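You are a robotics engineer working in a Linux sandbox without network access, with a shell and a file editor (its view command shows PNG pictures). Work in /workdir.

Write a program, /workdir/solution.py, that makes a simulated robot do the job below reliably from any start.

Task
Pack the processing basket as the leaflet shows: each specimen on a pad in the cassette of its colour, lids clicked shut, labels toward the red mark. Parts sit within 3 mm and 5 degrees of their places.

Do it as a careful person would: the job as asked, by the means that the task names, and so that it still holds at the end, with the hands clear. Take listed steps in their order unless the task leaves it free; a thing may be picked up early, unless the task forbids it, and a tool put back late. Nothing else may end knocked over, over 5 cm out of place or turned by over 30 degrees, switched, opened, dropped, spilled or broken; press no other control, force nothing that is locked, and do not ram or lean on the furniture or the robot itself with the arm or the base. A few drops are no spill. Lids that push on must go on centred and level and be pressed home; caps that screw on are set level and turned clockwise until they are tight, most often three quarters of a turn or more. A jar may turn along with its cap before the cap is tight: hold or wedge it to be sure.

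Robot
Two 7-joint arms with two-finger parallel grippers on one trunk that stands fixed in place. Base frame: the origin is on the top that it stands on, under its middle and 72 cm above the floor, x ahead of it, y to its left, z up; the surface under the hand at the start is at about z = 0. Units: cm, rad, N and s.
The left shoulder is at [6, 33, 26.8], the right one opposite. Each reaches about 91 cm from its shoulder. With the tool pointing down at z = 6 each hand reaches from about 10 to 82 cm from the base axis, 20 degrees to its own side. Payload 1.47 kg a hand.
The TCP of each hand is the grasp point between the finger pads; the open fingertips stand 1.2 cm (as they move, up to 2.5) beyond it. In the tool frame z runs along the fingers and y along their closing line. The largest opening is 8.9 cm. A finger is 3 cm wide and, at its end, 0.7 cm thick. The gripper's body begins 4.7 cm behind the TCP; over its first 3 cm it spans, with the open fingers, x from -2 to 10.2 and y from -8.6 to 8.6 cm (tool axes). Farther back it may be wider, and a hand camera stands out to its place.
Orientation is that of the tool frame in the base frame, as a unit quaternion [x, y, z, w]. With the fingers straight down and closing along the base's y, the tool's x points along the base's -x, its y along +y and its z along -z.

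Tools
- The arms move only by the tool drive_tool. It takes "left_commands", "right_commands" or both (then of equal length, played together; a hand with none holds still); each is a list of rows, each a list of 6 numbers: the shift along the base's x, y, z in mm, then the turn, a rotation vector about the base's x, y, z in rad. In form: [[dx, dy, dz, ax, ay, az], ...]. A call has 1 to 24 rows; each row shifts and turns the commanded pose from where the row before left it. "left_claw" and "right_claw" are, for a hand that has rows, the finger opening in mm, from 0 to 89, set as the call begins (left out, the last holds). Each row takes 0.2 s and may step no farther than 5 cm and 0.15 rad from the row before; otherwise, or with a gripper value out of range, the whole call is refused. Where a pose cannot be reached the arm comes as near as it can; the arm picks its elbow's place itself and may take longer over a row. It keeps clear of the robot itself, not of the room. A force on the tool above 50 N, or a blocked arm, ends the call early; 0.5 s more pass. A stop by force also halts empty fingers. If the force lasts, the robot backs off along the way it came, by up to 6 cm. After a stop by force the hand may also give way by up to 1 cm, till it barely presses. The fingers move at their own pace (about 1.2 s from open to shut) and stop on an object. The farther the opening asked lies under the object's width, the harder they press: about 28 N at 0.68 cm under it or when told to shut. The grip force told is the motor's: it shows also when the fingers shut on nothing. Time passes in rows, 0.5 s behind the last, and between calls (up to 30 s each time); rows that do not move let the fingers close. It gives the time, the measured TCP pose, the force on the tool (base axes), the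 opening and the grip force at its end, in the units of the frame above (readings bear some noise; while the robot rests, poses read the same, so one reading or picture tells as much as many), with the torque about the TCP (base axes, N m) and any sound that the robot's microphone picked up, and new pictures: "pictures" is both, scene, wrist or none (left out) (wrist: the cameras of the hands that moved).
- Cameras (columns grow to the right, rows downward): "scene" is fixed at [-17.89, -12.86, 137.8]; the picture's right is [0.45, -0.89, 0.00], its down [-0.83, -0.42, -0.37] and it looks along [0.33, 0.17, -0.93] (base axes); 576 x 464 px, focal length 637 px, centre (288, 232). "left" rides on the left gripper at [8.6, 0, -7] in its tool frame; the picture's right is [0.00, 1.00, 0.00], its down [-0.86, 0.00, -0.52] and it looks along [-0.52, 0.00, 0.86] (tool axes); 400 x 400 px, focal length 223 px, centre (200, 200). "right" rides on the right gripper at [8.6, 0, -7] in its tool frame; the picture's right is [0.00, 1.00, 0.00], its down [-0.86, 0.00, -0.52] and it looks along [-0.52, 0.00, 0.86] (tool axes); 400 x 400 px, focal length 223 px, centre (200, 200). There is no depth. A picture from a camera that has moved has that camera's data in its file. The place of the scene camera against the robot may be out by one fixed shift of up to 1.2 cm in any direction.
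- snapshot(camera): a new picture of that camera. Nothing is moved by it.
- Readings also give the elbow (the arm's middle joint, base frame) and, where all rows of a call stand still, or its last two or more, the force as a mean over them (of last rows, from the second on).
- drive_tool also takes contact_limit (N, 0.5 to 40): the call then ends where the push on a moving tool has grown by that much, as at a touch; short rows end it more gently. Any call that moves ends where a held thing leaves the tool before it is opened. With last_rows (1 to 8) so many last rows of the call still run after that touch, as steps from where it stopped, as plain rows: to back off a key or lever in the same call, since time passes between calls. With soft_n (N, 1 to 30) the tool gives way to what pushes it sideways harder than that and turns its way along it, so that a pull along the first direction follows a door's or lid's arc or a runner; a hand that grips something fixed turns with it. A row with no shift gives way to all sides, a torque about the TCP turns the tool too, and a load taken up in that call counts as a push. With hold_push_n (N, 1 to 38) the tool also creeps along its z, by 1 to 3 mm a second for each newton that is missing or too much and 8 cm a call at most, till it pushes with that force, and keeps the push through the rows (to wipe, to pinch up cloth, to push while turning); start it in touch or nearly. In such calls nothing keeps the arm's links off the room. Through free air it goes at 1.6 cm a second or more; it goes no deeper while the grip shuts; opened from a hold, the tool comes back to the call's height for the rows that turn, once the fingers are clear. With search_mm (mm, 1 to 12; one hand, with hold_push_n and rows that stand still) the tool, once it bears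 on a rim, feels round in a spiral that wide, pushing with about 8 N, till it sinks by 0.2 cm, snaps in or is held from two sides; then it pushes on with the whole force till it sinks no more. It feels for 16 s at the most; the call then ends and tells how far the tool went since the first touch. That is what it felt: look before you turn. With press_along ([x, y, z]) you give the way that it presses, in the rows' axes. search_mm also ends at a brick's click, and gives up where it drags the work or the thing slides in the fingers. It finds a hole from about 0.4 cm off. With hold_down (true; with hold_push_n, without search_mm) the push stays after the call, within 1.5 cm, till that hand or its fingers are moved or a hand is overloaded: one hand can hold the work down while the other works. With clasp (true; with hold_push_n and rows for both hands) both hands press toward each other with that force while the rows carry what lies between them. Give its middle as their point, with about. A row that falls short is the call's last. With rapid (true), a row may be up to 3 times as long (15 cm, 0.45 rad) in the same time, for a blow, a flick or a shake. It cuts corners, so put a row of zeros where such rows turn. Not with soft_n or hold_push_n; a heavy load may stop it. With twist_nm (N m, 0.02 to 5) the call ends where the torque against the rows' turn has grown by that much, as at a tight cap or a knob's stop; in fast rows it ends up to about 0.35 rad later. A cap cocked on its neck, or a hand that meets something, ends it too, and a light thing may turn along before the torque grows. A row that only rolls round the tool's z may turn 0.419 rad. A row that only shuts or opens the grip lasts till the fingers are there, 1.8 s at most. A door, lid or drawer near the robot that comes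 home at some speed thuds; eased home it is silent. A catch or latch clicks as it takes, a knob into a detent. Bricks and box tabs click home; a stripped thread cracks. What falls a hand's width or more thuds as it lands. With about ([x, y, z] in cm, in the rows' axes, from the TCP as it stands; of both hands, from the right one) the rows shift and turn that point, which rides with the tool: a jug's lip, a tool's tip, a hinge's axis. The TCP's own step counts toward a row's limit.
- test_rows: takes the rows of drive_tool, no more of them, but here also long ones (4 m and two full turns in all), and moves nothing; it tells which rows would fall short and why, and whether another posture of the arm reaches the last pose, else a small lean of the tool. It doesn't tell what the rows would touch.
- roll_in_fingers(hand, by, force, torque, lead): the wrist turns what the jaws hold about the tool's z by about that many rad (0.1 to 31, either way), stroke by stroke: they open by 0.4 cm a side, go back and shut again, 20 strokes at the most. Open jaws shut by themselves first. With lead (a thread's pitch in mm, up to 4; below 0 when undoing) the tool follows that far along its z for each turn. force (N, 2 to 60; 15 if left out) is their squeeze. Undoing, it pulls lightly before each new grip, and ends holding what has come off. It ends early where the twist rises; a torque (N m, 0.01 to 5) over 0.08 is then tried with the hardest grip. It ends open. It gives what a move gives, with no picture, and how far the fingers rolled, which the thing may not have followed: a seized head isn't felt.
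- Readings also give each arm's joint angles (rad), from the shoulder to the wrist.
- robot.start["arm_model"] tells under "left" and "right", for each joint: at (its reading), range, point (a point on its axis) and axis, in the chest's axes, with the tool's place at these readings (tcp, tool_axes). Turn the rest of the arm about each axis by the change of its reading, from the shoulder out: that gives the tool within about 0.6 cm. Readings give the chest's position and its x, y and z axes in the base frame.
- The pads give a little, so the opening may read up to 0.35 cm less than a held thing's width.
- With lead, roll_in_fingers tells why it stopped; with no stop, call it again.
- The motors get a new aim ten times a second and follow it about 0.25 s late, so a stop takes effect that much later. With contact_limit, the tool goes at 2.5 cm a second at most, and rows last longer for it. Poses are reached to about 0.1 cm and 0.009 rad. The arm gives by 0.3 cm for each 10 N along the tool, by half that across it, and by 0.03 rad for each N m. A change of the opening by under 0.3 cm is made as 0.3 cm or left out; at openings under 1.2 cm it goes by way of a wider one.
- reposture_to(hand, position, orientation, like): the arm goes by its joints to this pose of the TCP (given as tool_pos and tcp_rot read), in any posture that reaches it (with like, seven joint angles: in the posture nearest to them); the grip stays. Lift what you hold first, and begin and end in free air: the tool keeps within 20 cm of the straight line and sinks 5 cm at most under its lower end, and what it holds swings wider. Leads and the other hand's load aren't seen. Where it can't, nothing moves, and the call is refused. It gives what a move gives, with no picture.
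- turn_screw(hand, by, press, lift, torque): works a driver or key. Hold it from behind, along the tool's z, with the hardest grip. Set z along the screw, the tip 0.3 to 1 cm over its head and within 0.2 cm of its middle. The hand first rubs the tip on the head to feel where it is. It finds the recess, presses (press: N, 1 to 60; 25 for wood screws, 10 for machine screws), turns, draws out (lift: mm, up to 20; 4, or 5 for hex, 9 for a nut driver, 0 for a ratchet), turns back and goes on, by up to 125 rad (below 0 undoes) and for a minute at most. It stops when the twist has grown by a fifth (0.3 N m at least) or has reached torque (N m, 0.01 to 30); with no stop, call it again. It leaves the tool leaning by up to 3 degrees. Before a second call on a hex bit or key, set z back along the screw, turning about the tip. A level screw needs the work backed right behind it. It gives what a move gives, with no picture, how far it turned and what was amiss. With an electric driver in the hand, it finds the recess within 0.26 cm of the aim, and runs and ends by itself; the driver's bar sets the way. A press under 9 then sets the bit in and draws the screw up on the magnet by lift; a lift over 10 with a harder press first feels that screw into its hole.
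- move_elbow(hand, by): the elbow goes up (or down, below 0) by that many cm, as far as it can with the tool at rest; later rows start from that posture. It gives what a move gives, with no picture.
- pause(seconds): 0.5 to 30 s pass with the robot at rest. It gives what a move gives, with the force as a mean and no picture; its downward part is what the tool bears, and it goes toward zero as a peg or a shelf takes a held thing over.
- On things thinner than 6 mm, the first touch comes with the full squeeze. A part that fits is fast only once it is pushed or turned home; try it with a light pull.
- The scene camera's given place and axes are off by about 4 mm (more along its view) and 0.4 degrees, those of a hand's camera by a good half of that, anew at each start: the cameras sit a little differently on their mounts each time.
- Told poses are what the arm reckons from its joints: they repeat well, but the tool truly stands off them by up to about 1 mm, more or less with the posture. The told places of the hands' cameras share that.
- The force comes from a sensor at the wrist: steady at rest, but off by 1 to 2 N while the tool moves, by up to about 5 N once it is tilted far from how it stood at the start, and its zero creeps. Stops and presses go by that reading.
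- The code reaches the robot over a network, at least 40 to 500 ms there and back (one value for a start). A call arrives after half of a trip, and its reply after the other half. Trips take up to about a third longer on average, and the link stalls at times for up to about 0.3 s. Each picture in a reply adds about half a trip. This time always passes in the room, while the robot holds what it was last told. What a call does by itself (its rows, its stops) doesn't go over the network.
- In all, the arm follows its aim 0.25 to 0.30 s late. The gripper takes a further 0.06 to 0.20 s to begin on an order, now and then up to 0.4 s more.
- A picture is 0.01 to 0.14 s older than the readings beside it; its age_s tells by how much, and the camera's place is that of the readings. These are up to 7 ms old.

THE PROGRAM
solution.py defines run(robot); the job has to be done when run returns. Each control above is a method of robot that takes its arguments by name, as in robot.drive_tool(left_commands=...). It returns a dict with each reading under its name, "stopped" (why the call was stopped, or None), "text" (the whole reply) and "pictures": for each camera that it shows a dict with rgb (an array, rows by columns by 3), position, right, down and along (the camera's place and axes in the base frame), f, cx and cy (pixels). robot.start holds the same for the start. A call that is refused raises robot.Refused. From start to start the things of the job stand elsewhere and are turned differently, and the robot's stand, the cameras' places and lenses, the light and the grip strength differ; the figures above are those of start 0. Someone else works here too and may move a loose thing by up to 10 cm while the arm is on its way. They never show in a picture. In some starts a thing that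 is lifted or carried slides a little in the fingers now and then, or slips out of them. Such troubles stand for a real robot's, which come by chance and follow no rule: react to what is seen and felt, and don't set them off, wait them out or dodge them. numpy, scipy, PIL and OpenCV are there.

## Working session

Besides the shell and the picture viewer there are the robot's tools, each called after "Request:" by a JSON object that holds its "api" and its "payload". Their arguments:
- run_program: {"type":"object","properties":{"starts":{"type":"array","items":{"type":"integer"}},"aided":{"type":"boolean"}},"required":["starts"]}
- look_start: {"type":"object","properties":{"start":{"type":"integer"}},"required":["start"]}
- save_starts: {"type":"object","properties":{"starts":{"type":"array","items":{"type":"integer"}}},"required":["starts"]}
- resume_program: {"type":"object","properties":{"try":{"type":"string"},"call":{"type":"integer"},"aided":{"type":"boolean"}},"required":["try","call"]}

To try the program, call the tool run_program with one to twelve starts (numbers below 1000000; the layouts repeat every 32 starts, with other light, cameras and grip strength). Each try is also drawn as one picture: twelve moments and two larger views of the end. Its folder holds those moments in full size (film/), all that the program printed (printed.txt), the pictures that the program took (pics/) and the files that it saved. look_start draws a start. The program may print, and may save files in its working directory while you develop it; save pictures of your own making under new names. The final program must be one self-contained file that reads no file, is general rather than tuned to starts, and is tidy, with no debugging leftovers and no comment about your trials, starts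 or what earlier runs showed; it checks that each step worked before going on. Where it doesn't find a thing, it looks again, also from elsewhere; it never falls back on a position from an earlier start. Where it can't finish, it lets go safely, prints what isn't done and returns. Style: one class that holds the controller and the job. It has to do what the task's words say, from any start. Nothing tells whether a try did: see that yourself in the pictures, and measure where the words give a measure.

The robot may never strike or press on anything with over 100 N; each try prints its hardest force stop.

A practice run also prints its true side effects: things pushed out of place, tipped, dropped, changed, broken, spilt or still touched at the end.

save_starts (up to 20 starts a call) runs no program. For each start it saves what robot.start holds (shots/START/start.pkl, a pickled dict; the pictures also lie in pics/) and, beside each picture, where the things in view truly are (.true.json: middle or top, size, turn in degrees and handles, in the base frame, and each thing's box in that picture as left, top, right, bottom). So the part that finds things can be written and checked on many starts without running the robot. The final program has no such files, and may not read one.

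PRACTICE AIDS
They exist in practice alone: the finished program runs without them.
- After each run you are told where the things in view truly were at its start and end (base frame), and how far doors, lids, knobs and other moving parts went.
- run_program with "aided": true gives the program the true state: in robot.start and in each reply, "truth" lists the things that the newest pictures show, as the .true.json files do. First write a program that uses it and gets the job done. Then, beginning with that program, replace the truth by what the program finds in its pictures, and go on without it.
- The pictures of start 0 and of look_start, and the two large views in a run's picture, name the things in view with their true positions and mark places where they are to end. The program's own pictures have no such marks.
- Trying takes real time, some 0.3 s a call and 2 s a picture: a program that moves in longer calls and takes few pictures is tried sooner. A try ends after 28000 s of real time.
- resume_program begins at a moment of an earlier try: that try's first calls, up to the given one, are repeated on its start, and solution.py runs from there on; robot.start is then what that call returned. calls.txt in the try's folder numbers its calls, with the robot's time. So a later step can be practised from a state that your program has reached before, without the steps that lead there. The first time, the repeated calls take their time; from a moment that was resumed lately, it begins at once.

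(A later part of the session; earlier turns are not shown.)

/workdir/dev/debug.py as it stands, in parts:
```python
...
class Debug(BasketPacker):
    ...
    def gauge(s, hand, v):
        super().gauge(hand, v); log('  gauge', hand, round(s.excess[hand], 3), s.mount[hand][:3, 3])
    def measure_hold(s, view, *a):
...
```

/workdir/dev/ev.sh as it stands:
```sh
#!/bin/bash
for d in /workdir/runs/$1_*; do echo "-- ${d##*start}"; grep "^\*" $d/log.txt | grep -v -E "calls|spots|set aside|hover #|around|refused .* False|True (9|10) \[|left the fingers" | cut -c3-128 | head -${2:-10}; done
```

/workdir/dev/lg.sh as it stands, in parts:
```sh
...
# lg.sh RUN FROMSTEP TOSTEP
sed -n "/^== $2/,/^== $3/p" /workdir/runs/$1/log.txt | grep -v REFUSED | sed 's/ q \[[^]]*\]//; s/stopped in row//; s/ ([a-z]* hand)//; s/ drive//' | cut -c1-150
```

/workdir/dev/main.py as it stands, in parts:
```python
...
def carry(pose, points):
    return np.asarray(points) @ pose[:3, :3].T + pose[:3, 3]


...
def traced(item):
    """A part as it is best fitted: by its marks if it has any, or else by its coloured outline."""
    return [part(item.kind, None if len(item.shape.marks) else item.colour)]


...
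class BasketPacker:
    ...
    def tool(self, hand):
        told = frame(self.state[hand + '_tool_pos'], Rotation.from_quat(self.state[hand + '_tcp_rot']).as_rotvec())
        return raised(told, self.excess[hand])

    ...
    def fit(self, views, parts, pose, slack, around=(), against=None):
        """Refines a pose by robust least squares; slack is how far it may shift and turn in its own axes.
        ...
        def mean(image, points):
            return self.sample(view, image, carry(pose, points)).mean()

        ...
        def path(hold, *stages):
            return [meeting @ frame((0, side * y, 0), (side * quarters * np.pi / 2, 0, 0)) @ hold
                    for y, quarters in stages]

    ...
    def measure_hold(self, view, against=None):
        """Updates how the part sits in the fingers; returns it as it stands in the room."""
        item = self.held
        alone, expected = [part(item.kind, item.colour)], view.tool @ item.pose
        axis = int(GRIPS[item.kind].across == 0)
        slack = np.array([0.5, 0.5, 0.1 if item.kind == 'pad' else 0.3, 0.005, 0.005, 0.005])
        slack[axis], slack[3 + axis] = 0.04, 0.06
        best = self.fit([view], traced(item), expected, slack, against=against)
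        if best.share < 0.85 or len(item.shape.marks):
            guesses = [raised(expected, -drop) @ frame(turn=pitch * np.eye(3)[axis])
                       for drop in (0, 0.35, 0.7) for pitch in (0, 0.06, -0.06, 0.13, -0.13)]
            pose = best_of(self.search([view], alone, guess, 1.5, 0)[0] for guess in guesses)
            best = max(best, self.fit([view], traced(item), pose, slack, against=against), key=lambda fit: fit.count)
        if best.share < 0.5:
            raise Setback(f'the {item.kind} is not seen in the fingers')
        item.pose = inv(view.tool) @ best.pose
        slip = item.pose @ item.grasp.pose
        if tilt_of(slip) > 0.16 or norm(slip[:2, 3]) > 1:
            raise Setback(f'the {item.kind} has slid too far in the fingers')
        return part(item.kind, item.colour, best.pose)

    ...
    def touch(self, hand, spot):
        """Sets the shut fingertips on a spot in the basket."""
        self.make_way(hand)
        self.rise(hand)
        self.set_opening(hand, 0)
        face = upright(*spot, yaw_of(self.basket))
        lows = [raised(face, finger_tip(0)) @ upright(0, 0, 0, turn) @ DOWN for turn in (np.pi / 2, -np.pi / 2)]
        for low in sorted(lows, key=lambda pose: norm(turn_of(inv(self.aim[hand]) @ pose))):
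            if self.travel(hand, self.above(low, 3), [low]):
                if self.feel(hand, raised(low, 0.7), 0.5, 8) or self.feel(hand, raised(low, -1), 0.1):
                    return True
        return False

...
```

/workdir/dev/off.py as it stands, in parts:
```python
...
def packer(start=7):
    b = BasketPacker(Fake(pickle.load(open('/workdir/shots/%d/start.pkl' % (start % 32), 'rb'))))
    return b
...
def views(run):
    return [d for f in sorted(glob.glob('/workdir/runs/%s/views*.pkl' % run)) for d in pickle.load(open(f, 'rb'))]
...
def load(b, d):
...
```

Request:
{"api": "run_program", "payload": {"starts": [173,174,175,176,177,178,179,180,181,182,183,184], "aided": true}}

```text
start 173: the program ran to its end; ended at 1233 s after 787 calls; force stops 0; side effects: none; picture: runs/042_start173/film.png
truly, at the start (base frame, cm): processing basket middle [28.5, 6.8, 3.9], turned 177.0 degrees; upper tier middle [41.4, 30.0, 1.7], turned -79.0 degrees; large cassette middle [28.4, 42.3, 1.3], turned -79.0 degrees; biopsy pad middle [25.6, -14.3, 1.3], turned -83.0 degrees; inked specimen middle [35.4, -29.2, 1.3], turned -83.0 degrees; large cassette middle [21.6, 22.6, 1.3], turned -96.0 degrees; biopsy pad middle [26.7, -22.2, 1.3], turned -83.0 degrees; inked specimen middle [33.3, -13.3, 1.3], turned -83.0 degrees; large cassette middle [18.4, 39.9, 1.3], turned -79.0 degrees; biopsy pad middle [27.7, -30.2, 1.3], turned -83.0 degrees; inked specimen middle [36.5, -37.1, 1.3], turned -83.0 degrees; large cassette middle [20.2, 30.5, 1.3], turned -79.0 degrees; biopsy pad middle [28.7, -38.1, 1.3], turned -83.0 degrees; inked specimen middle [34.4, -21.2, 1.3], turned -83.0 degrees; basket cover middle [31.2, 28.1, 1.8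], turned -79.0 degrees; cassette lid middle [41.6, -12.2, 1.4], turned -83.0 degrees
truly, at the end (base frame, cm): processing basket middle [28.5, 6.8, 3.9], turned 177.0 degrees; upper tier middle [28.5, 6.9, 5.2], turned 178.0 degrees; basket cover middle [28.6, 6.8, 7.9], turned 177.0 degrees; cassette tray middle [30.3, 32.5, 0.5], turned -79.0 degrees; specimen tray middle [35.4, -25.1, 0.6], turned -83.0 degrees; towel middle [27.2, -70.1, 0.1], its own corners [[4.9, -57.0, 0.1], [8.5, -86.9, 0.2], [48.6, -82.6, 0.1], [44.9, -52.7, 0.1]], 100% lying open
The basket is packed.
['11:cassette of the cassette']
worst true: [('14:specimen', [0.17, -0.16, 0.08, 0.0, 0.0]), ('15:specimen', [0.18, -0.13, 0.08, 0.0, 0.0])]
[-0.01 -0.01] calls 786 refused 1 views 132 real 2692

start 174: the program ran to its end; ended at 1109 s after 721 calls; force stops 0; side effects: none; picture: runs/042_start174/film.png
truly, at the start (base frame, cm): processing basket middle [33.7, 3.0, 3.9], turned 24.0 degrees; upper tier middle [50.2, 26.8, 1.7], turned -98.0 degrees; large cassette middle [41.8, 42.6, 1.3], turned -98.0 degrees; biopsy pad middle [24.3, -11.9, 1.3], turned -100.0 degrees; inked specimen middle [29.1, -29.0, 1.3], turned -100.0 degrees; large cassette middle [29.0, 24.7, 1.3], turned -98.0 degrees; biopsy pad middle [22.9, -19.8, 1.3], turned -100.0 degrees; inked specimen middle [32.0, -13.3, 1.3], turned -100.0 degrees; large cassette middle [31.6, 43.5, 1.3], turned -98.0 degrees; biopsy pad middle [21.4, -27.6, 1.3], turned -100.0 degrees; large cassette middle [30.3, 34.1, 1.3], turned -98.0 degrees; inked specimen middle [30.5, -21.2, 1.3], turned -100.0 degrees; basket cover middle [40.0, 28.2, 1.8], turned -98.0 degrees; cassette lid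 middle [40.2, -14.8, 1.4], turned -100.0 degrees; cassette lid middle [38.7, -22.7, 1.4], turned -100.0 degrees; cassette lid middle [37.3, -30.5, 1.4], turned -100.0 degrees
truly, at the end (base frame, cm): processing basket middle [33.7, 3.0, 3.9], turned 24.0 degrees; upper tier middle [33.7, 3.0, 5.2], turned -156.0 degrees; basket cover middle [33.7, 3.0, 7.9], turned -156.0 degrees; cassette tray middle [40.5, 32.7, 0.5], turned -98.0 degrees; specimen tray middle [30.3, -25.2, 0.6], turned -100.0 degrees; towel middle [10.0, -66.1, 0.1], its own corners [[-8.2, -47.6, 0.1], [-12.5, -77.5, 0.2], [27.3, -83.7, 0.1], [31.7, -53.9, 0.1]], 100% lying open
The basket is packed.
worst true: [('4:pad', [-0.14, -0.11, 0.03, 2.0, 0.0]), ('6:specimen', [-0.05, -0.16, -0.02, 0.0, 0.0])]
[-0.01 -0.01] calls 719 refused 2 views 132 real 2425

start 175: the program ran to its end; ended at 989 s after 695 calls; force stops 0; side effects: none; picture: runs/042_start175/film.png
truly, at the start (base frame, cm): processing basket middle [26.6, 10.2, 3.9], turned -137.0 degrees; upper tier middle [44.4, 34.1, 1.7], turned -91.0 degrees; large cassette middle [34.4, 48.9, 1.3], turned -91.0 degrees; biopsy pad middle [22.9, -8.7, 1.3], turned -95.0 degrees; inked specimen middle [29.4, -25.3, 1.3], turned -95.0 degrees; large cassette middle [23.6, 29.7, 1.3], turned -91.0 degrees; biopsy pad middle [22.2, -16.7, 1.3], turned -95.0 degrees; inked specimen middle [30.7, -9.4, 1.3], turned -95.0 degrees; large cassette middle [24.1, 48.7, 1.3], turned -91.0 degrees; biopsy pad middle [21.6, -24.7, 1.3], turned -95.0 degrees; inked specimen middle [28.7, -33.3, 1.3], turned -95.0 degrees; large cassette middle [23.8, 39.2, 1.3], turned -91.0 degrees; biopsy pad middle [20.9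, -32.7, 1.3], turned -95.0 degrees; inked specimen middle [30.0, -17.4, 1.3], turned -95.0 degrees; basket cover middle [34.1, 34.4, 1.8], turned -91.0 degrees; cassette lid middle [38.9, -10.1, 1.4], turned -95.0 degrees
truly, at the end (base frame, cm): processing basket middle [26.6, 10.2, 3.9], turned -137.0 degrees; upper tier middle [26.7, 10.2, 5.2], turned -137.0 degrees; basket cover middle [26.6, 10.2, 7.9], turned -138.0 degrees; cassette tray middle [34.1, 38.9, 0.5], turned -91.0 degrees; specimen tray middle [30.2, -21.4, 0.6], turned -95.0 degrees; towel middle [14.2, -64.4, 0.1], its own corners [[-5.7, -47.9, 0.1], [-7.0, -78.0, 0.2], [33.3, -80.2, 0.1], [34.5, -50.1, 0.1]], 100% lying open
The basket is packed.
worst true: [('12:pad', [-0.1, 0.12, 0.03, -1.0, 0.0]), ('9:tier', [-0.07, -0.07, -0.1, -1.0, 0.0])]
[-0.02 -0.04] calls 695 refused 0 views 131 real 2207

start 176: the program ran to its end; ended at 1079 s after 742 calls; force stops 0; side effects: none; picture: runs/042_start176/film.png
truly, at the start (base frame, cm): processing basket middle [28.0, 2.1, 3.9], turned 154.0 degrees; upper tier middle [42.0, 27.9, 1.7], turned -84.0 degrees; large cassette middle [30.1, 41.2, 1.3], turned -84.0 degrees; biopsy pad middle [23.2, -14.9, 1.3], turned -84.0 degrees; inked specimen middle [32.5, -30.0, 1.3], turned -84.0 degrees; large cassette middle [21.9, 20.7, 1.3], turned -84.0 degrees; biopsy pad middle [24.0, -22.8, 1.3], turned -84.0 degrees; inked specimen middle [31.0, -14.1, 1.3], turned -84.0 degrees; large cassette middle [19.9, 39.6, 1.3], turned -84.0 degrees; biopsy pad middle [24.7, -30.8, 1.3], turned -84.0 degrees; inked specimen middle [33.3, -38.0, 1.3], turned -84.0 degrees; large cassette middle [20.9, 30.2, 1.3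], turned -84.0 degrees; biopsy pad middle [25.5, -38.8, 1.3], turned -84.0 degrees; inked specimen middle [31.7, -22.1, 1.3], turned -84.0 degrees; basket cover middle [31.7, 26.8, 1.8], turned -84.0 degrees; cassette lid middle [39.2, -13.3, 1.4], turned -84.0 degrees
truly, at the end (base frame, cm): processing basket middle [28.0, 2.1, 3.9], turned 154.0 degrees; upper tier middle [28.0, 2.2, 5.2], turned 154.0 degrees; basket cover middle [28.0, 2.1, 7.9], turned 154.0 degrees; cassette tray middle [31.1, 31.3, 0.5], turned -84.0 degrees; specimen tray middle [32.6, -26.0, 0.6], turned -84.0 degrees; towel middle [22.0, -70.8, 0.1], its own corners [[0.5, -56.5, 0.1], [2.3, -86.5, 0.2], [42.5, -84.6, 0.1], [40.7, -54.5, 0.1]], 100% lying open
The basket is packed.
worst true: [('17:lid', [0.07, -0.06, 0.2, 0.0, 0.0]), ('12:pad', [-0.01, -0.21, 0.03, -0.0, 0.0])]
[-0.01 -0.03] calls 740 refused 2 views 131 real 2381

start 177: the program ran to its end; ended at 1470 s after 774 calls; force stops 0; side effects: none; picture: runs/042_start177/film.png
truly, at the start (base frame, cm): processing basket middle [24.7, 3.5, 3.9], turned -171.0 degrees; upper tier middle [41.6, 27.0, 1.7], turned -91.0 degrees; large cassette middle [36.5, 41.9, 1.3], turned 92.0 degrees; biopsy pad middle [19.4, -14.7, 1.3], turned -91.0 degrees; inked specimen middle [27.0, -30.8, 1.3], turned -91.0 degrees; large cassette middle [20.9, 22.3, 1.3], turned -91.0 degrees; biopsy pad middle [19.3, -22.7, 1.3], turned -91.0 degrees; inked specimen middle [27.2, -14.8, 1.3], turned -91.0 degrees; large cassette middle [21.1, 41.3, 1.3], turned -91.0 degrees; biopsy pad middle [19.2, -30.7, 1.3], turned -91.0 degrees; inked specimen middle [26.9, -38.8, 1.3], turned -91.0 degrees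; large cassette middle [21.0, 31.8, 1.3], turned -91.0 degrees; biopsy pad middle [19.1, -38.7, 1.3], turned -91.0 degrees; inked specimen middle [27.1, -22.8, 1.3], turned -91.0 degrees; basket cover middle [31.3, 27.2, 1.8], turned -91.0 degrees; cassette lid middle [35.5, -14.9, 1.4], turned -91.0 degrees
truly, at the end (base frame, cm): processing basket middle [24.7, 3.5, 3.9], turned -171.0 degrees; upper tier middle [24.7, 3.5, 5.2], turned 9.0 degrees; basket cover middle [24.7, 3.5, 7.9], turned 9.0 degrees; cassette tray middle [31.3, 31.7, 0.5], turned -91.0 degrees; specimen tray middle [27.6, -26.8, 0.6], turned -91.0 degrees; towel middle [13.1, -70.1, 0.1], its own corners [[-7.2, -54.0, 0.1], [-7.8, -84.2, 0.2], [32.5, -85.5, 0.1], [33.1, -55.4, 0.1]], 100% lying open
The basket is packed.
worst true: [('13:pad', [0.14, -0.11, 0.03, 0.0, 0.0]), ('1:cassette', [-0.03, 0.15, 0.05, 0.0, 0.0])]
[ 0.01 -0.02] calls 771 refused 3 views 133 real 2961

start 178: the program ran to its end; ended at 1233 s after 720 calls; force stops 0; side effects: none; picture: runs/042_start178/film.png
truly, at the start (base frame, cm): processing basket middle [22.1, 1.2, 3.9], turned 171.0 degrees; upper tier middle [41.8, 29.8, 1.7], turned -87.0 degrees; large cassette middle [30.6, 43.7, 1.3], turned -87.0 degrees; biopsy pad middle [22.7, -14.9, 1.3], turned -87.0 degrees; inked specimen middle [31.2, -30.5, 1.3], turned -87.0 degrees; large cassette middle [21.4, 23.6, 1.3], turned -87.0 degrees; biopsy pad middle [23.0, -22.9, 1.3], turned -87.0 degrees; inked specimen middle [30.5, -14.5, 1.3], turned -87.0 degrees; large cassette middle [20.3, 42.6, 1.3], turned -87.0 degrees; biopsy pad middle [23.4, -30.8, 1.3], turned -87.0 degrees; inked specimen middle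 [31.6, -38.5, 1.3], turned -87.0 degrees; large cassette middle [20.9, 33.1, 1.3], turned -87.0 degrees; biopsy pad middle [23.8, -38.8, 1.3], turned -87.0 degrees; inked specimen middle [30.8, -22.5, 1.3], turned -87.0 degrees; basket cover middle [31.5, 29.2, 1.8], turned -87.0 degrees; cassette lid middle [38.8, -14.1, 1.4], turned -87.0 degrees
truly, at the end (base frame, cm): processing basket middle [22.1, 1.2, 3.9], turned 171.0 degrees; upper tier middle [22.1, 1.3, 5.2], turned -9.0 degrees; basket cover middle [22.1, 1.2, 7.9], turned -9.0 degrees; cassette tray middle [31.1, 33.7, 0.5], turned -87.0 degrees; specimen tray middle [31.5, -26.5, 0.6], turned -87.0 degrees; towel middle [19.6, -70.6, 0.1], its own corners [[-1.6, -55.7, 0.1], [-0.5, -85.8, 0.2], [39.8, -84.8, 0.1], [38.7, -54.7, 0.1]], 100% lying open
The basket is packed.
worst true: [('15:specimen', [-0.02, -0.21, 0.08, 0.0, 0.0]), ('13:pad', [0.08, -0.19, 0.03, 0.0, 0.0])]
[-0.02 -0.05] calls 720 refused 0 views 129 real 2653

start 179: the program ran to its end; ended at 1347 s after 809 calls; force stops 0; side effects: none; picture: runs/042_start179/film.png
truly, at the start (base frame, cm): processing basket middle [28.9, -5.7, 3.9], turned 20.0 degrees; upper tier middle [46.1, 19.1, 1.7], turned -92.0 degrees; large cassette middle [36.4, 34.1, 1.3], turned -92.0 degrees; biopsy pad middle [22.6, -21.6, 1.3], turned -91.0 degrees; inked specimen middle [30.2, -37.7, 1.3], turned -91.0 degrees; large cassette middle [25.2, 15.0, 1.3], turned -92.0 degrees; biopsy pad middle [22.5, -29.6, 1.3], turned -91.0 degrees; inked specimen middle [30.4, -21.7, 1.3], turned -91.0 degrees; large cassette middle [26.0, 34.0, 1.3], turned -92.0 degrees; biopsy pad middle [22.4, -37.6, 1.3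], turned -91.0 degrees; inked specimen middle [30.1, -45.7, 1.3], turned -91.0 degrees; large cassette middle [25.6, 24.5, 1.3], turned -92.0 degrees; biopsy pad middle [22.3, -45.6, 1.3], turned -91.0 degrees; inked specimen middle [30.3, -29.7, 1.3], turned -91.0 degrees; basket cover middle [35.8, 19.6, 1.8], turned -92.0 degrees; cassette lid middle [38.7, -21.8, 1.4], turned -91.0 degrees
truly, at the end (base frame, cm): processing basket middle [28.9, -5.7, 3.9], turned 20.0 degrees; upper tier middle [29.0, -5.7, 5.2], turned -161.0 degrees; basket cover middle [28.9, -5.7, 7.9], turned -160.0 degrees; specimen tray middle [30.7, -33.7, 0.6], turned -91.0 degrees; cassette tray middle [35.9, 24.1, 0.5], turned -92.0 degrees
The basket is packed.
['3:pad left the fingers', '6:specimen left the fingers', '7:lid left the fingers', '9:tier left the fingers']
worst true: [('16:lid', [0.07, -0.03, 0.2, -1.0, 0.0]), ('14:specimen', [0.16, -0.07, 0.08, -0.0, 0.0])]
[0.01 0.06] calls 809 refused 0 views 150 real 2812

start 180: the program ran to its end; ended at 1029 s after 705 calls; force stops 0; side effects: none; picture: runs/042_start180/film.png
truly, at the start (base frame, cm): processing basket middle [31.5, 5.2, 3.9], turned -143.0 degrees; upper tier middle [46.0, 30.2, 1.7], turned -90.0 degrees; large cassette middle [35.7, 44.7, 1.3], turned -90.0 degrees; biopsy pad middle [24.4, -15.8, 1.3], turned -90.0 degrees; inked specimen middle [32.1, -31.8, 1.3], turned -90.0 degrees; large cassette middle [25.3, 25.3, 1.3], turned -90.0 degrees; biopsy pad middle [24.4, -23.8, 1.3], turned -90.0 degrees; inked specimen middle [32.2, -15.8, 1.3], turned -90.0 degrees; large cassette middle [25.4, 44.3, 1.3], turned -90.0 degrees; biopsy pad middle [24.3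, -31.8, 1.3], turned -90.0 degrees; inked specimen middle [32.1, -39.8, 1.3], turned -90.0 degrees; large cassette middle [26.3, 33.6, 1.3], turned 1.0 degrees; biopsy pad middle [24.3, -39.8, 1.3], turned -90.0 degrees; inked specimen middle [32.2, -23.8, 1.3], turned -90.0 degrees; basket cover middle [35.7, 30.2, 1.8], turned -90.0 degrees; cassette lid middle [40.5, -15.9, 1.4], turned -90.0 degrees
truly, at the end (base frame, cm): processing basket middle [31.5, 5.2, 3.9], turned -143.0 degrees; upper tier middle [31.6, 5.2, 5.2], turned -143.0 degrees; basket cover middle [31.6, 5.2, 7.9], turned -143.0 degrees; cassette tray middle [35.6, 34.7, 0.5], turned -90.0 degrees; specimen tray middle [32.7, -27.8, 0.6], turned -90.0 degrees; towel middle [18.5, -71.2, 0.1], its own corners [[-1.9, -55.3, 0.1], [-2.3, -85.4, 0.2], [37.9, -86.5, 0.1], [38.4, -56.4, 0.1]], 100% lying open
The basket is packed.
worst true: [('17:lid', [-0.06, 0.06, 0.2, 0.0, 0.0]), ('14:specimen', [0.06, 0.14, 0.08, 0.0, 0.0])]
[-0.02  0.01] calls 705 refused 0 views 130 real 2285

start 181: the program ran to its end; ended at 1201 s after 694 calls; force stops 0; side effects: none; picture: runs/042_start181/film.png
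truly, at the start (base frame, cm): processing basket middle [32.1, -8.1, 3.9], turned -23.0 degrees; upper tier middle [48.8, 16.0, 1.7], turned -99.0 degrees; large cassette middle [39.8, 27.7, 1.3], turned -97.0 degrees; biopsy pad middle [21.1, -28.6, 1.3], turned -97.0 degrees; inked specimen middle [26.9, -45.5, 1.3], turned -97.0 degrees; large cassette middle [27.2, 9.6, 1.3], turned -97.0 degrees; biopsy pad middle [20.2, -36.6, 1.3], turned -97.0 degrees; inked specimen middle [28.9, -29.6, 1.3], turned -97.0 degrees; large cassette middle [29.5, 28.5, 1.3], turned -97.0 degrees; biopsy pad middle [19.2, -44.5, 1.3], turned -97.0 degrees; inked specimen middle [26.0, -53.4, 1.3], turned -97.0 degrees; large cassette middle [28.3, 19.0, 1.3], turned -97.0 degrees; biopsy pad middle [18.2, -52.4, 1.3], turned -97.0 degrees; inked specimen middle [27.9, -37.5, 1.3], turned -97.0 degrees; basket cover middle [38.1, 13.3, 1.8], turned -97.0 degrees; cassette lid middle [37.1, -30.6, 1.4], turned -97.0 degrees
truly, at the end (base frame, cm): processing basket middle [32.1, -8.1, 3.9], turned -23.0 degrees; upper tier middle [32.2, -8.1, 5.2], turned 157.0 degrees; basket cover middle [32.1, -8.2, 7.9], turned 157.0 degrees; specimen tray middle [27.9, -41.5, 0.6], turned -97.0 degrees; cassette tray middle [38.5, 17.8, 0.5], turned -97.0 degrees
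The basket is packed.
worst true: [('17:lid', [0.16, 0.07, 0.2, 0.0, 0.0]), ('11:cassette', [0.19, -0.13, 0.05, 0.0, 0.0])]
[-0. -0.] calls 694 refused 0 views 128 real 2581

start 182: the program ran to its end; ended at 1171 s after 793 calls; force stops 1, the hardest at 50 N; side effects: none; picture: runs/042_start182/film.png
truly, at the start (base frame, cm): processing basket middle [18.9, -8.9, 3.9], turned -129.0 degrees; upper tier middle [46.1, 11.2, 1.7], turned -97.0 degrees; large cassette middle [37.6, 26.9, 1.3], turned -97.0 degrees; biopsy pad middle [19.2, -27.0, 1.3], turned -101.0 degrees; inked specimen middle [23.9, -44.1, 1.3], turned -101.0 degrees; large cassette middle [25.0, 8.8, 1.3], turned -97.0 degrees; biopsy pad middle [17.7, -34.8, 1.3], turned -101.0 degrees; inked specimen middle [26.9, -28.4, 1.3], turned -101.0 degrees; large cassette middle [27.3, 27.6, 1.3], turned -97.0 degrees; biopsy pad middle [16.2, -42.7, 1.3], turned -101.0 degrees; inked specimen middle [22.4, -52.0, 1.3], turned -101.0 degrees; large cassette middle [26.1, 18.2, 1.3], turned -97.0 degrees; biopsy pad middle [14.7, -50.5, 1.3], turned -101.0 degrees; inked specimen middle [25.4, -36.3, 1.3], turned -101.0 degrees; basket cover middle [35.9, 12.4, 1.8], turned -97.0 degrees; cassette lid middle [35.0, -30.0, 1.4], turned -101.0 degrees
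truly, at the end (base frame, cm): processing basket middle [18.9, -8.9, 3.9], turned -129.0 degrees; upper tier middle [19.0, -8.9, 5.2], turned -128.0 degrees; basket cover middle [18.9, -8.8, 7.9], turned -128.0 degrees; specimen tray middle [25.1, -40.3, 0.6], turned -101.0 degrees; cassette tray middle [36.3, 16.9, 0.5], turned -97.0 degrees
The basket is packed.
worst true: [('14:specimen', [-0.23, 0.09, 0.08, 0.0, 0.0]), ('13:pad', [0.11, 0.19, 0.03, 0.0, 0.0])]
[-0.03  0.01] calls 793 refused 0 views 135 real 2588

start 183: the program ran to its end; ended at 1100 s after 772 calls; force stops 0; side effects: none; picture: runs/042_start183/film.png
truly, at the start (base frame, cm): processing basket middle [31.0, 4.9, 3.9], turned 87.0 degrees; upper tier middle [48.7, 27.7, 1.7], turned -97.0 degrees; large cassette middle [45.8, 43.1, 1.3], turned -4.0 degrees; biopsy pad middle [21.6, -11.6, 1.3], turned -94.0 degrees; inked specimen middle [28.2, -28.2, 1.3], turned -94.0 degrees; large cassette middle [27.5, 25.2, 1.3], turned -97.0 degrees; biopsy pad middle [21.0, -19.6, 1.3], turned -94.0 degrees; inked specimen middle [29.4, -12.2, 1.3], turned -94.0 degrees; large cassette middle [29.8, 44.0, 1.3], turned -97.0 degrees; biopsy pad middle [20.4, -27.6, 1.3], turned -94.0 degrees; inked specimen middle [27.6, -36.1, 1.3], turned -94.0 degrees; large cassette middle [28.7, 34.6, 1.3], turned -97.0 degrees; biopsy pad middle [19.8, -35.5, 1.3], turned -94.0 degrees; inked specimen middle [28.8, -20.2, 1.3], turned -94.0 degrees; basket cover middle [38.5, 28.9, 1.8], turned -97.0 degrees; cassette lid middle [37.6, -12.8, 1.4], turned -94.0 degrees
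truly, at the end (base frame, cm): processing basket middle [31.0, 5.0, 3.9], turned 87.0 degrees; upper tier middle [31.0, 5.0, 5.2], turned -93.0 degrees; basket cover middle [31.0, 5.0, 7.9], turned -93.0 degrees; cassette tray middle [38.9, 33.4, 0.5], turned -97.0 degrees; specimen tray middle [29.0, -24.2, 0.6], turned -94.0 degrees; towel middle [10.0, -65.9, 0.1], its own corners [[-8.5, -47.8, 0.1], [-12.3, -77.6, 0.2], [27.6, -83.3, 0.1], [31.4, -53.4, 0.1]], 100% lying open
The basket is packed.
worst true: [('12:pad', [0.07, -0.16, 0.03, -1.0, 0.0]), ('5:specimen', [0.16, -0.06, -0.02, 0.0, 0.0])]
[-0.07 -0.01] calls 770 refused 2 views 132 real 2455

start 184: the program ran to its end; ended at 1094 s after 736 calls; force stops 0; side effects: none; picture: runs/042_start184/film.png
truly, at the start (base frame, cm): processing basket middle [24.2, -2.7, 3.9], turned 14.0 degrees; upper tier middle [47.8, 20.4, 1.7], turned -96.0 degrees; large cassette middle [45.1, 37.1, 1.3], turned -94.0 degrees; biopsy pad middle [21.2, -18.4, 1.3], turned -97.0 degrees; inked specimen middle [26.9, -35.3, 1.3], turned -97.0 degrees; large cassette middle [26.7, 17.7, 1.3], turned -96.0 degrees; biopsy pad middle [20.2, -26.3, 1.3], turned -97.0 degrees; inked specimen middle [28.9, -19.4, 1.3], turned -97.0 degrees; large cassette middle [28.7, 36.6, 1.3], turned -96.0 degrees; biopsy pad middle [19.1, -34.3, 1.3], turned -97.0 degrees; inked specimen middle [25.8, -43.2, 1.3], turned -97.0 degrees; large cassette middle [27.7, 27.1, 1.3], turned -96.0 degrees; biopsy pad middle [18.1, -42.2, 1.3], turned -97.0 degrees; inked specimen middle [27.9, -27.3, 1.3], turned -97.0 degrees; basket cover middle [37.6, 21.5, 1.8], turned -96.0 degrees; cassette lid middle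 [37.1, -20.5, 1.4], turned -97.0 degrees
truly, at the end (base frame, cm): processing basket middle [19.6, 0.0, 3.9], turned 16.0 degrees; upper tier middle [19.7, 0.1, 5.2], turned 16.0 degrees; basket cover middle [19.6, 0.1, 7.9], turned 17.0 degrees; specimen tray middle [27.9, -31.4, 0.6], turned -97.0 degrees; cassette tray middle [38.0, 26.0, 0.5], turned -96.0 degrees
The basket is packed.
worst true: [('15:specimen', [-0.02, 0.16, 0.08, 0.0, 0.0]), ('3:pad', [0.14, 0.07, 0.03, 1.0, 0.0])]
[-0.   -0.05] calls 732 refused 4 views 131 real 2413
```

```bash
cd /workdir; dev/ev.sh 042 12; f() { sed 's/ q \[[^]]*\]//; s/stopped in row//; s/ ([a-z]* hand)//; s/ drive//' | cut -c1-170; }; grep -B6 -A3 "passed its limit" runs/042_start182/log.txt | f; grep -H gauge runs/042_start184/log.txt
```

```text
-- 173
  v53 hold 5:specimen [0.34 -0.04 -0.21 y-0.2 t7.8] err [0.06 0.06 0.25] yaw 0.7 tilt 0 (17/21)
  slide #247 5:specimen [-0.05 0.16 0.00 y-0.0 t0.0] [-0.05  0.13 -0.02  0.    0.  ]
  lower 9:tier True 18 [-0.02 -0.14  0.17]
SETBACK #481 v88 11:cassette the place of the cassette is out of reach
  lower 18:cover True 40 [-0.   -0.24 -0.04]
-- 174
  v53 hold 5:specimen [0.22 -0.02 -0.07 y0.0 t7.6] err [ 0.02 -0.05  0.15] yaw -0.1 tilt 0 (16/20)
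  slide #257 5:specimen [0.15 0.18 0.00 y0.0 t0.0] [ 0.17  0.11 -0.02  0.    0.  ]
-- 175
  close_on failed #429 11:cassette (50/100)
-- 176
-- 177
  v57 hold 5:specimen [0.47 -0.03 -0.12 y-0.0 t7.6] err [0.02 0.01 0.08] yaw 0.5 tilt 0 (16/20)
  slide #319 5:specimen [-0.25 -0.01 0.00 y0.0 t0.0] [-0.25  0.04 -0.02 -0.    0.  ]
  v115 hold 15:specimen [0.32 0.01 -0.14 y-0.0 t7.5] err [0.01 0.07 0.2 ] yaw 0.4 tilt 0 (16/20)
-- 178
  v104 hold 14:specimen [0.02 0.07 -0.21 y-0.1 t7.4] err [-0.01  0.19  0.15] yaw -0.5 tilt 0 (19/22)
  slide #580 14:specimen [-0.02 0.30 0.00 y0.0 t0.0] [-0.09  0.21  0.08  0.    0.  ]
-- 179
  v42 examine 3:pad [30.36 -33.19 10.48 y-39.8 t0.4] -> [29.72 -32.07 1.44 y-49.3 t19.1]  err [-0.09  0.07  0.03] yaw -2.3 til
  v58 hold 5:specimen [0.33 -0.00 -0.19 y-0.1 t7.5] err [-0.1  -0.15  0.25] yaw -0.6 tilt 0 (16/20)
  slide #289 5:specimen [0.09 0.16 0.00 y0.0 t0.0] [ 0.23  0.12 -0.02  0.    0.  ]
  v65 examine 6:specimen [30.36 -21.83 3.40 y-91.0 t0.0] -> [30.24 -21.81 0.90 y-91.0 t0.0]  err [-0.16 -0.01 -0.05] yaw 3.0 t
  v76 examine 7:lid [24.85 -6.60 10.59 y-160.4 t0.1] -> [25.26 -8.67 3.60 y-166.4 t7.4]  err [-0.06 -0.13  0.  ] yaw -0.4 tilt
  v94 examine 9:tier [46.14 19.18 2.86 y87.4 t0.0] -> [46.15 19.22 0.40 y-92.4 t0.0]  err [-0.05  0.02  0.  ] yaw -0.4 tilt 0 
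-- 180
  slide #268 5:specimen [0.16 0.09 0.00 y0.0 t0.0] [ 0.14  0.08 -0.02 -0.    0.  ]
-- 181
  lower 9:tier True 20 [-0.02  0.1   0.14]
-- 182
  slide #290 5:specimen [-0.17 0.00 0.00 y0.0 t0.0] [-0.1  -0.07 -0.02  0.    0.  ]
  lower 9:tier True 22 [-0.04 -0.12  0.11]
  lower 18:cover True 24 [-0.11 -0.12 -0.04]
-- 183
  lower 18:cover True 41 [-0.16 -0.02  0.01]
-- 184
  refused #205 3:pad True
  lower 18:cover True 12 [ 0.06 -0.1  -0.02]
  v6 basket True [18.86 -8.93 0.01 y-129.2 t0.1] err [-0.03 -0.03 -0.04] yaw -0.2 tilt 0 (207/207)
  v7 basket True [18.87 -8.95 0.00 y-129.2 t0.0] err [-0.03 -0.05 -0.05] yaw -0.2 tilt 0 (206/206)
  v8 basket True [18.84 -8.95 0.00 y-129.2 t0.0] err [-0.06 -0.05 -0.05] yaw -0.2 tilt 0 (207/207)
  v9 basket True [18.88 -8.95 -0.00 y-129.1 t0.1] err [-0.01 -0.05 -0.05] yaw -0.1 tilt 0 (206/206)
  mount right True [ 0.25 -0.11 -0.48] [-1.92  1.84  0.07] [18.86 -8.94 0.00 y-129.2 t0.0] err [-0.04 -0.04 -0.05] yaw -0.2 tilt 0
  #29 right t 53.7 [18.86, -8.95, 12.98] F [0.1, 0.0, 0.2] w 0.0 22.5   
  #33 right t 62.6 [15.38, -13.22, 4.23] F [-0.2, -0.2, 1.5] w 0.0 0.0   10: the force on the tool passed its limit at 50 N (the readings are from after the stop) 
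  #34 right t 63.7 [15.37, -13.22, 4.23] F [0.2, 0.0, 0.1] w 0.0 0.1   3: TOUCH 
  #36 right t 67.1 [15.35, -13.28, 13.03] F [0.2, 0.1, 0.0] w 8.88 0.1   
  gauge right -0.002 [ 0.25 -0.11 -0.48]
runs/042_start184/log.txt:  gauge right -0.032 [ 0.11  0.31 -0.09]
runs/042_start184/log.txt:  gauge right -0.032 [ 0.1   0.31 -0.09]
runs/042_start184/log.txt:  gauge right -0.052 [ 0.11  0.31 -0.1 ]
runs/042_start184/log.txt:  gauge left -0.022 [ 0.33  0.03 -0.15]
runs/042_start184/log.txt:  gauge left -0.012 [ 0.35  0.02 -0.14]
runs/042_start184/log.txt:  gauge left -0.002 [ 0.34  0.01 -0.13]
```

```bash
cd /workdir; f() { sed 's/ q \[[^]]*\]//; s/stopped in row//; s/ ([a-z]* hand)//; s/ drive//' | cut -c1-170; }; sed -n '/^== 11:cas/,/^== 12/p' runs/042_start173/log.txt | f | head -24; for s in 173 183 182; do echo "-- $s"; sed -n '/^== 9:tier/,/^== 10/p;/^== 18:cov/,$p' runs/042_start$s/log.txt | grep -E "hold|basket|lower|seat|TRUE" | f; done; grep -h -A1 "w 0.0 .* TOUCH" runs/042_start17[3-6]/log.txt | grep " 4.2" | f | head -8
```

```text
== 11:cassette orange #442 t=702.5 real=1556
  v85 detect cassette orange 30 ['[20.78 30.72 0.40 y-82.3 t0.0]']
  #453 REFUSED reposture_to it found no way there; nothing moved left [20.8 30.7 13. ] [-0.5 -0.5  0.5  2.8 -2.8 -0.9  3. ] from [-1.2 -0.5  1.1  2.6 -2.6 -0.9  2.7]
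*   refused #453 11:cassette False
  hover #464 11:cassette left (0, 0) cost 0.0 [20.78 30.72 13.00 y-172.3 t0.0] [ 0.9 -0.5 -0.5  2.8  2.8 -0.9 -2.4] 40s
  v86 inspect 11:cassette True [20.16 30.53 0.40 y-79.6 t0.0] err [-0.04  0.03 -0.05] yaw -0.6 tilt 0 (28/60)
  v87 both [20.15 30.52 0.51 y-79.5 t0.5] err [-0.04  0.02  0.06] yaw -0.5 tilt 0 (100/100)
  #471 left t 751.0 [20.17, 30.44, 3.36] F [0.6, -1.0, 4.8] w 5.21 16.6   
  #477 test left hand would fall short: row 2 (row 2: joint 1, 7 at its end (1 is at the shoulder); short by 2.5 cm and 0.0 rad; another posture of the arm reache
  #479 test left hand would fall short: row 2 (row 2: joint 1, 7 at its end (1 is at the shoulder); short by 2.5 cm and 0.0 rad; another posture of the arm reache
  #481 test left hand would fall short: row 2 (row 2: joint 1, 7 at its end (1 is at the shoulder); short by 2.5 cm and 0.0 rad; another posture of the arm reache
* SETBACK #481 v88 11:cassette the place of the cassette is out of reach
  #488 left t 783.2 [20.05, 30.49, 3.34] F [0.5, -0.8, 0.9] w 5.21 17.0   7: TOUCH 
  #489 left t 784.3 [20.04, 30.48, 3.33] F [0.5, -0.6, 0.4] w 5.21 16.4   2: TOUCH 
  #490 left t 785.6 [20.04, 30.49, 3.33] F [0.4, -0.5, 0.0] w 5.91 0.1   
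*   set aside #491 11:cassette [20.04 30.48 0.37 y-79.4 t0.3] 
  #499 left t 800.6 [46.09, 20.62, 24.02] F [0.2, -0.2, -0.2] w 8.88 0.1   
*   v88 spots 11:cassette left 8 ['[41.41 26.10 0.00 y7.7 t0.0]'] 26s
  #501 left t 802.3 [46.09, 20.62, 24.02] F [0.4, -0.3, -0.2] w 5.88 0.1   
  hover #508 11:cassette left (0, 0) cost 0.0 [20.01 30.53 13.02 y-169.4 t0.3] [-0.2 -0.5  0.2  2.8 -3.  -0.8 -3. ] 67s
  v89 inspect 11:cassette True [20.10 30.48 0.40 y-79.3 t0.0] err [ 0.   -0.02 -0.05] yaw -0.3 tilt 0 (30/60)
  v90 both [20.09 30.49 0.51 y-79.4 t0.5] err [ 0.   -0.01  0.06] yaw -0.4 tilt 0 (100/100)
  #515 left t 830.6 [20.16, 30.49, 3.41] F [1.6, 0.0, 3.4] w 5.21 16.7   
  v91 hold 11:cassette [0.02 0.00 -0.05 y0.4 t0.1] err [-0.01 -0.01  0.15] yaw 0.1 tilt 0 (40/40)
-- 173
  v76 hold 9:tier [0.00 -0.01 -0.07 y0.1 t0.1] err [ 0.05 -0.    0.08] yaw -0.2 tilt 0 (206/206)
  v76 basket True [28.52 6.89 -0.06 y177.1 t0.3] err [ 0.04  0.11 -0.11] yaw 0.1 tilt 0 (91/92)
  v77 hold 9:tier [-0.01 -0.03 -0.05 y0.3 t0.1] err [ 0.03 -0.04  0.17] yaw 0.1 tilt 0 (206/206)
*   lower 9:tier True 18 [-0.02 -0.14  0.17]
  v78 seat 9:tier True [-0.08 0.10 0.12 y-0.1 t0.2] err [0.11 0.01 0.16] yaw 0.1 tilt 0 (170/170)
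  TRUE 9:tier [ 0.   0.  -0.1  0.   0. ]
  v129 hold 18:cover [-0.04 0.08 -0.08 y0.3 t0.1] err [ 0.05 -0.03  0.06] yaw -0.5 tilt 0 (121/121)
  v129 basket True [28.47 7.04 0.00 y177.6 t0.7] err [ 0.02  0.23 -0.05] yaw 0.6 tilt 0 (127/129)
  v130 hold 18:cover [0.04 -0.04 -0.02 y0.3 t0.2] err [0.04 0.04 0.04] yaw -0.4 tilt 1 (120/120)
*   lower 18:cover True 40 [-0.   -0.24 -0.04]
  v131 seat 18:cover True [-0.05 0.21 0.02 y-0.5 t0.6] err [-0.    0.01  0.12] yaw 0.1 tilt 0 (195/195)
  TRUE 18:cover [-0.1  -0.01 -0.1   0.    0.  ]
-- 183
  v76 hold 9:tier [0.01 -0.02 -0.16 y0.1 t0.4] err [0.   0.01 0.05] yaw 0.5 tilt 1 (206/206)
  v76 basket True [31.06 4.97 -0.13 y86.4 t0.3] err [ 0.06  0.1  -0.18] yaw -0.6 tilt 0 (64/67)
  v77 hold 9:tier [0.02 0.04 -0.10 y0.1 t0.4] err [-0.06  0.01  0.07] yaw 0.4 tilt 0 (206/206)
*   lower 9:tier True 9 [-0.08 -0.06  0.08]
  v78 seat 9:tier True [-0.03 0.01 0.18 y0.0 t0.2] err [ 0.05 -0.03  0.15] yaw 0.4 tilt 0 (152/152)
  TRUE 9:tier [ 0.1   0.01 -0.1  -1.    0.  ]
  v129 hold 18:cover [-0.12 -0.01 -0.06 y-0.1 t0.3] err [-0.03  0.05  0.1 ] yaw 0.1 tilt 0 (121/121)
  v129 basket True [31.11 5.01 -0.04 y87.2 t0.1] err [ 0.1   0.01 -0.09] yaw 0.2 tilt 0 (118/118)
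  v130 hold 18:cover [-0.08 0.06 -0.04 y-0.0 t0.3] err [-0.05 -0.05  0.11] yaw 0.1 tilt 0 (120/120)
*   lower 18:cover True 41 [-0.16 -0.02  0.01]
  v131 seat 18:cover True [-0.03 0.05 0.03 y-0.1 t0.3] err [ 0.04 -0.02  0.09] yaw 0.1 tilt 0 (170/170)
  TRUE 18:cover [ 0.   0.  -0.1  0.   0. ]
-- 182
  v79 hold 9:tier [0.00 -0.03 -0.03 y-0.1 t0.1] err [ 0.08 -0.05  0.14] yaw -0.2 tilt 0 (207/207)
  v79 basket True [18.94 -8.82 -0.04 y-128.6 t0.6] err [ 0.07  0.1  -0.09] yaw 0.4 tilt 0 (80/86)
  v80 hold 9:tier [0.02 -0.03 -0.04 y0.0 t0.1] err [ 0.07 -0.07  0.15] yaw 0.2 tilt 1 (207/207)
*   lower 9:tier True 22 [-0.04 -0.12  0.11]
  v81 seat 9:tier True [0.09 0.04 0.11 y0.0 t0.5] err [0.05 0.02 0.16] yaw -0.5 tilt 0 (169/169)
  TRUE 9:tier [ 0.   0.  -0.1  1.   0. ]
  v132 hold 18:cover [0.02 0.01 -0.02 y0.1 t0.2] err [ 0.01 -0.03  0.05] yaw -0.5 tilt 0 (122/122)
  v132 basket True [19.00 -8.75 0.06 y-128.4 t0.3] err [0.12 0.16 0.01] yaw 0.6 tilt 0 (124/125)
  v133 hold 18:cover [0.05 -0.02 -0.08 y0.1 t0.2] err [ 0.04 -0.02  0.1 ] yaw -0.5 tilt 0 (123/123)
*   lower 18:cover True 24 [-0.11 -0.12 -0.04]
  v134 seat 18:cover True [0.14 -0.02 -0.03 y-0.1 t0.3] err [ 0.04 -0.03  0.13] yaw -0.5 tilt 0 (182/182)
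  TRUE 18:cover [-0.08 -0.06 -0.1   1.    0.  ]
  #18 right t 42.1 [22.96, 6.99, 4.25] F [-0.2, 0.0, 0.6] w 0.0 21.4   10: TOUCH 
  #19 right t 43.2 [22.96, 7.0, 4.25] F [-0.1, 0.0, 0.4] w 0.0 21.6   2: TOUCH 
  #34 right t 73.6 [22.94, 7.02, 4.24] F [-0.1, 0.1, 0.8] w 0.0 22.8   12: TOUCH 
  #35 right t 74.8 [22.95, 7.04, 4.24] F [0.1, 0.1, 0.3] w 0.0 22.6   3: TOUCH 
  #50 right t 105.2 [22.93, 6.98, 4.24] F [-0.1, 0.2, 0.7] w 0.0 22.5   11: TOUCH 
  #51 right t 106.3 [22.93, 6.98, 4.24] F [-0.1, 0.1, 0.4] w 0.0 22.9   3: TOUCH 
  #67 left t 137.7 [22.98, 7.07, 4.25] F [0.2, -0.1, 0.5] w 0.0 22.2   10: TOUCH 
  #68 left t 138.9 [22.99, 7.06, 4.25] F [0.2, -0.1, 0.1] w 0.0 22.6   3: TOUCH 
```

```bash
cd /workdir/dev; sed -i "s/super().gauge(hand, v); log('  gauge', hand, round(s.excess\[hand\], 3), s.mount\[hand\]\[:3, 3\])/r = super().gauge(hand, v); (log if r else loud)('  gauge', hand, r, round(s.excess[hand], 3), s.mount[hand][:3, 3]); return r/" debug.py; grep -n "super().gauge" debug.py | cut -c1-80; sed -i "s/self.feel(hand, raised(low, -1), 0.1)/self.feel(hand, raised(low, -1), 0.06)/" main.py
cat > t_hold.py <<'EOF'
from off import *
import os
out=[]
for d in sorted(glob.glob('../runs/03[349]_*')+glob.glob('../runs/042_*')):
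    run=os.path.basename(d)
    for i,v in enumerate(views(run)):
        if v['held'] and v['held'][0]=='specimen' and v['truth']: out.append((run,i,v))
pickle.dump(out,open('/tmp/spec.pkl','wb')); print(len(out))
EOF
python3 t_hold.py
cat > t_hold.py <<'EOF'
from off import *
D=pickle.load(open('/tmp/spec.pkl','rb')); b=packer(0); R={}
prev=None
for run,i,d in D:
    v=load(b,d); item=b.held
    second = prev==(run,i-1); prev=(run,i)
    against='teal' if second else None
    exp=v.tool@item.pose
    c=[t for t in d['truth'] if 'inked' in t['name']]
    if not c: continue
    t=min(c,key=lambda t:norm(np.array(t['centre'])-exp[:3,3]))
    if norm(np.array(t['centre'])-exp[:3,3])>2: continue
    def err(p): return (carry(p,(0,0,.35))-t['centre'])@v.tool[:3,:3]
    slack=np.array([0.04,0.5,0.3,0.06,0.005,0.005])
    f=b.fit([v],traced(item),exp,slack,against=against)
    slack2=slack.copy(); slack2[2]=0.1
    f2=b.fit([v],traced(item),exp,slack2,against=against)
    try: r=b.measure_hold(v,against)
    except Setback: continue
    R.setdefault((item.colour,second),[]).append(np.r_[err(exp),err(f.pose),err(f2.pose),err(r.pose),f.share])
for k,x in sorted(R.items()):
    x=np.array(x); print(k,len(x)); print('  mean',x.mean(0)); print('  sd  ',x.std(0)); print('  max ',abs(x).max(0), (x[:,-1]<0.85).sum(), x[:,-1].min())
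EOF
python3 t_hold.py
```

```text
99:        r = super().gauge(hand, v); (log if r else loud)('  gauge', hand, r, 
359
('blue', False) 44
  mean [-0.08 -0.    0.01 -0.11 -0.    0.1  -0.04 -0.    0.02 -0.11 -0.    0.1   1.  ]
  sd   [0.07 0.05 0.05 0.07 0.04 0.04 0.08 0.04 0.04 0.07 0.04 0.04 0.01]
  max  [0.29 0.09 0.13 0.31 0.09 0.16 0.27 0.09 0.13 0.31 0.09 0.16 1.  ] 0 0.95
('blue', True) 44
  mean [-0.1   0.01  0.1  -0.08  0.01  0.07 -0.11  0.01  0.09 -0.09  0.01  0.06  0.86]
  sd   [0.07 0.05 0.04 0.06 0.05 0.05 0.06 0.05 0.04 0.07 0.05 0.09 0.07]
  max  [0.31 0.12 0.18 0.24 0.12 0.16 0.24 0.12 0.17 0.25 0.12 0.28 0.95] 16 0.7
('green', False) 46
  mean [-0.06  0.    0.   -0.07 -0.    0.07 -0.03 -0.    0.02 -0.07 -0.    0.07  0.99]
  sd   [0.08 0.05 0.03 0.07 0.05 0.04 0.08 0.05 0.03 0.07 0.05 0.04 0.03]
  max  [0.36 0.12 0.08 0.27 0.12 0.15 0.26 0.12 0.09 0.27 0.12 0.15 1.  ] 0 0.85
('green', True) 45
  mean [-0.08  0.    0.07 -0.05 -0.01  0.04 -0.07 -0.01  0.07 -0.05 -0.01  0.04  0.9 ]
  sd   [0.06 0.05 0.04 0.06 0.05 0.05 0.06 0.05 0.04 0.06 0.05 0.06 0.06]
  max  [0.29 0.13 0.15 0.25 0.12 0.13 0.27 0.12 0.14 0.25 0.12 0.22 1.  ] 3 0.7
('orange', False) 44
  mean [-0.06  0.    0.01 -0.09  0.01  0.1  -0.03  0.01  0.03 -0.09  0.01  0.1   1.  ]
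  sd   [0.07 0.05 0.05 0.06 0.05 0.04 0.06 0.05 0.05 0.06 0.05 0.04 0.  ]
  max  [0.29 0.13 0.15 0.24 0.13 0.21 0.21 0.13 0.16 0.24 0.13 0.21 1.  ] 0 1.0
('orange', True) 44
  mean [-0.09  0.01  0.1  -0.09  0.02  0.07 -0.1   0.02  0.1  -0.09  0.02  0.07  0.88]
  sd   [0.08 0.06 0.04 0.07 0.06 0.05 0.07 0.06 0.04 0.07 0.06 0.06 0.08]
  max  [0.33 0.13 0.23 0.32 0.11 0.19 0.33 0.12 0.21 0.32 0.11 0.2  1.  ] 7 0.65
('yellow', False) 46
  mean [-0.09  0.01  0.01 -0.05  0.    0.07 -0.01  0.    0.02 -0.05  0.    0.07  0.99]
  sd   [0.08 0.05 0.05 0.06 0.05 0.04 0.07 0.05 0.05 0.06 0.05 0.04 0.03]
  max  [0.26 0.13 0.16 0.22 0.13 0.15 0.2  0.13 0.13 0.22 0.13 0.15 1.  ] 0 0.9
('yellow', True) 46
  mean [-0.05  0.    0.07 -0.03 -0.01  0.03 -0.05 -0.01  0.06 -0.04 -0.01 -0.01  0.84]
  sd   [0.09 0.05 0.05 0.08 0.05 0.05 0.08 0.05 0.04 0.07 0.05 0.1  0.11]
  max  [0.29 0.13 0.17 0.22 0.15 0.13 0.28 0.14 0.15 0.22 0.19 0.3  1.  ] 17 0.6190476190476191
```

```bash
cd /workdir/dev; sed -i "s/0.1 if item.kind == 'pad' else 0.3, 0.005/0.1 if item.kind in INLAYS else 0.3, 0.005/" main.py; diff main.py main_v14.py; python3 lint.py; cp main.py main_v15.py; cat main.py debug.py > ../solution.py; rm -rf ../runs/042_*/pics
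```

```text
1287c1287
<         slack = np.array([0.5, 0.5, 0.1 if item.kind in INLAYS else 0.3, 0.005, 0.005, 0.005])
---
>         slack = np.array([0.5, 0.5, 0.1 if item.kind == 'pad' else 0.3, 0.005, 0.005, 0.005])
1442c1442
<                 if self.feel(hand, raised(low, 0.7), 0.5, 8) or self.feel(hand, raised(low, -1), 0.06):
---
>                 if self.feel(hand, raised(low, 0.7), 0.5, 8) or self.feel(hand, raised(low, -1), 0.1):
never called __init__
unknown attrs set()
unused top []
long lines [] lines 1549
```

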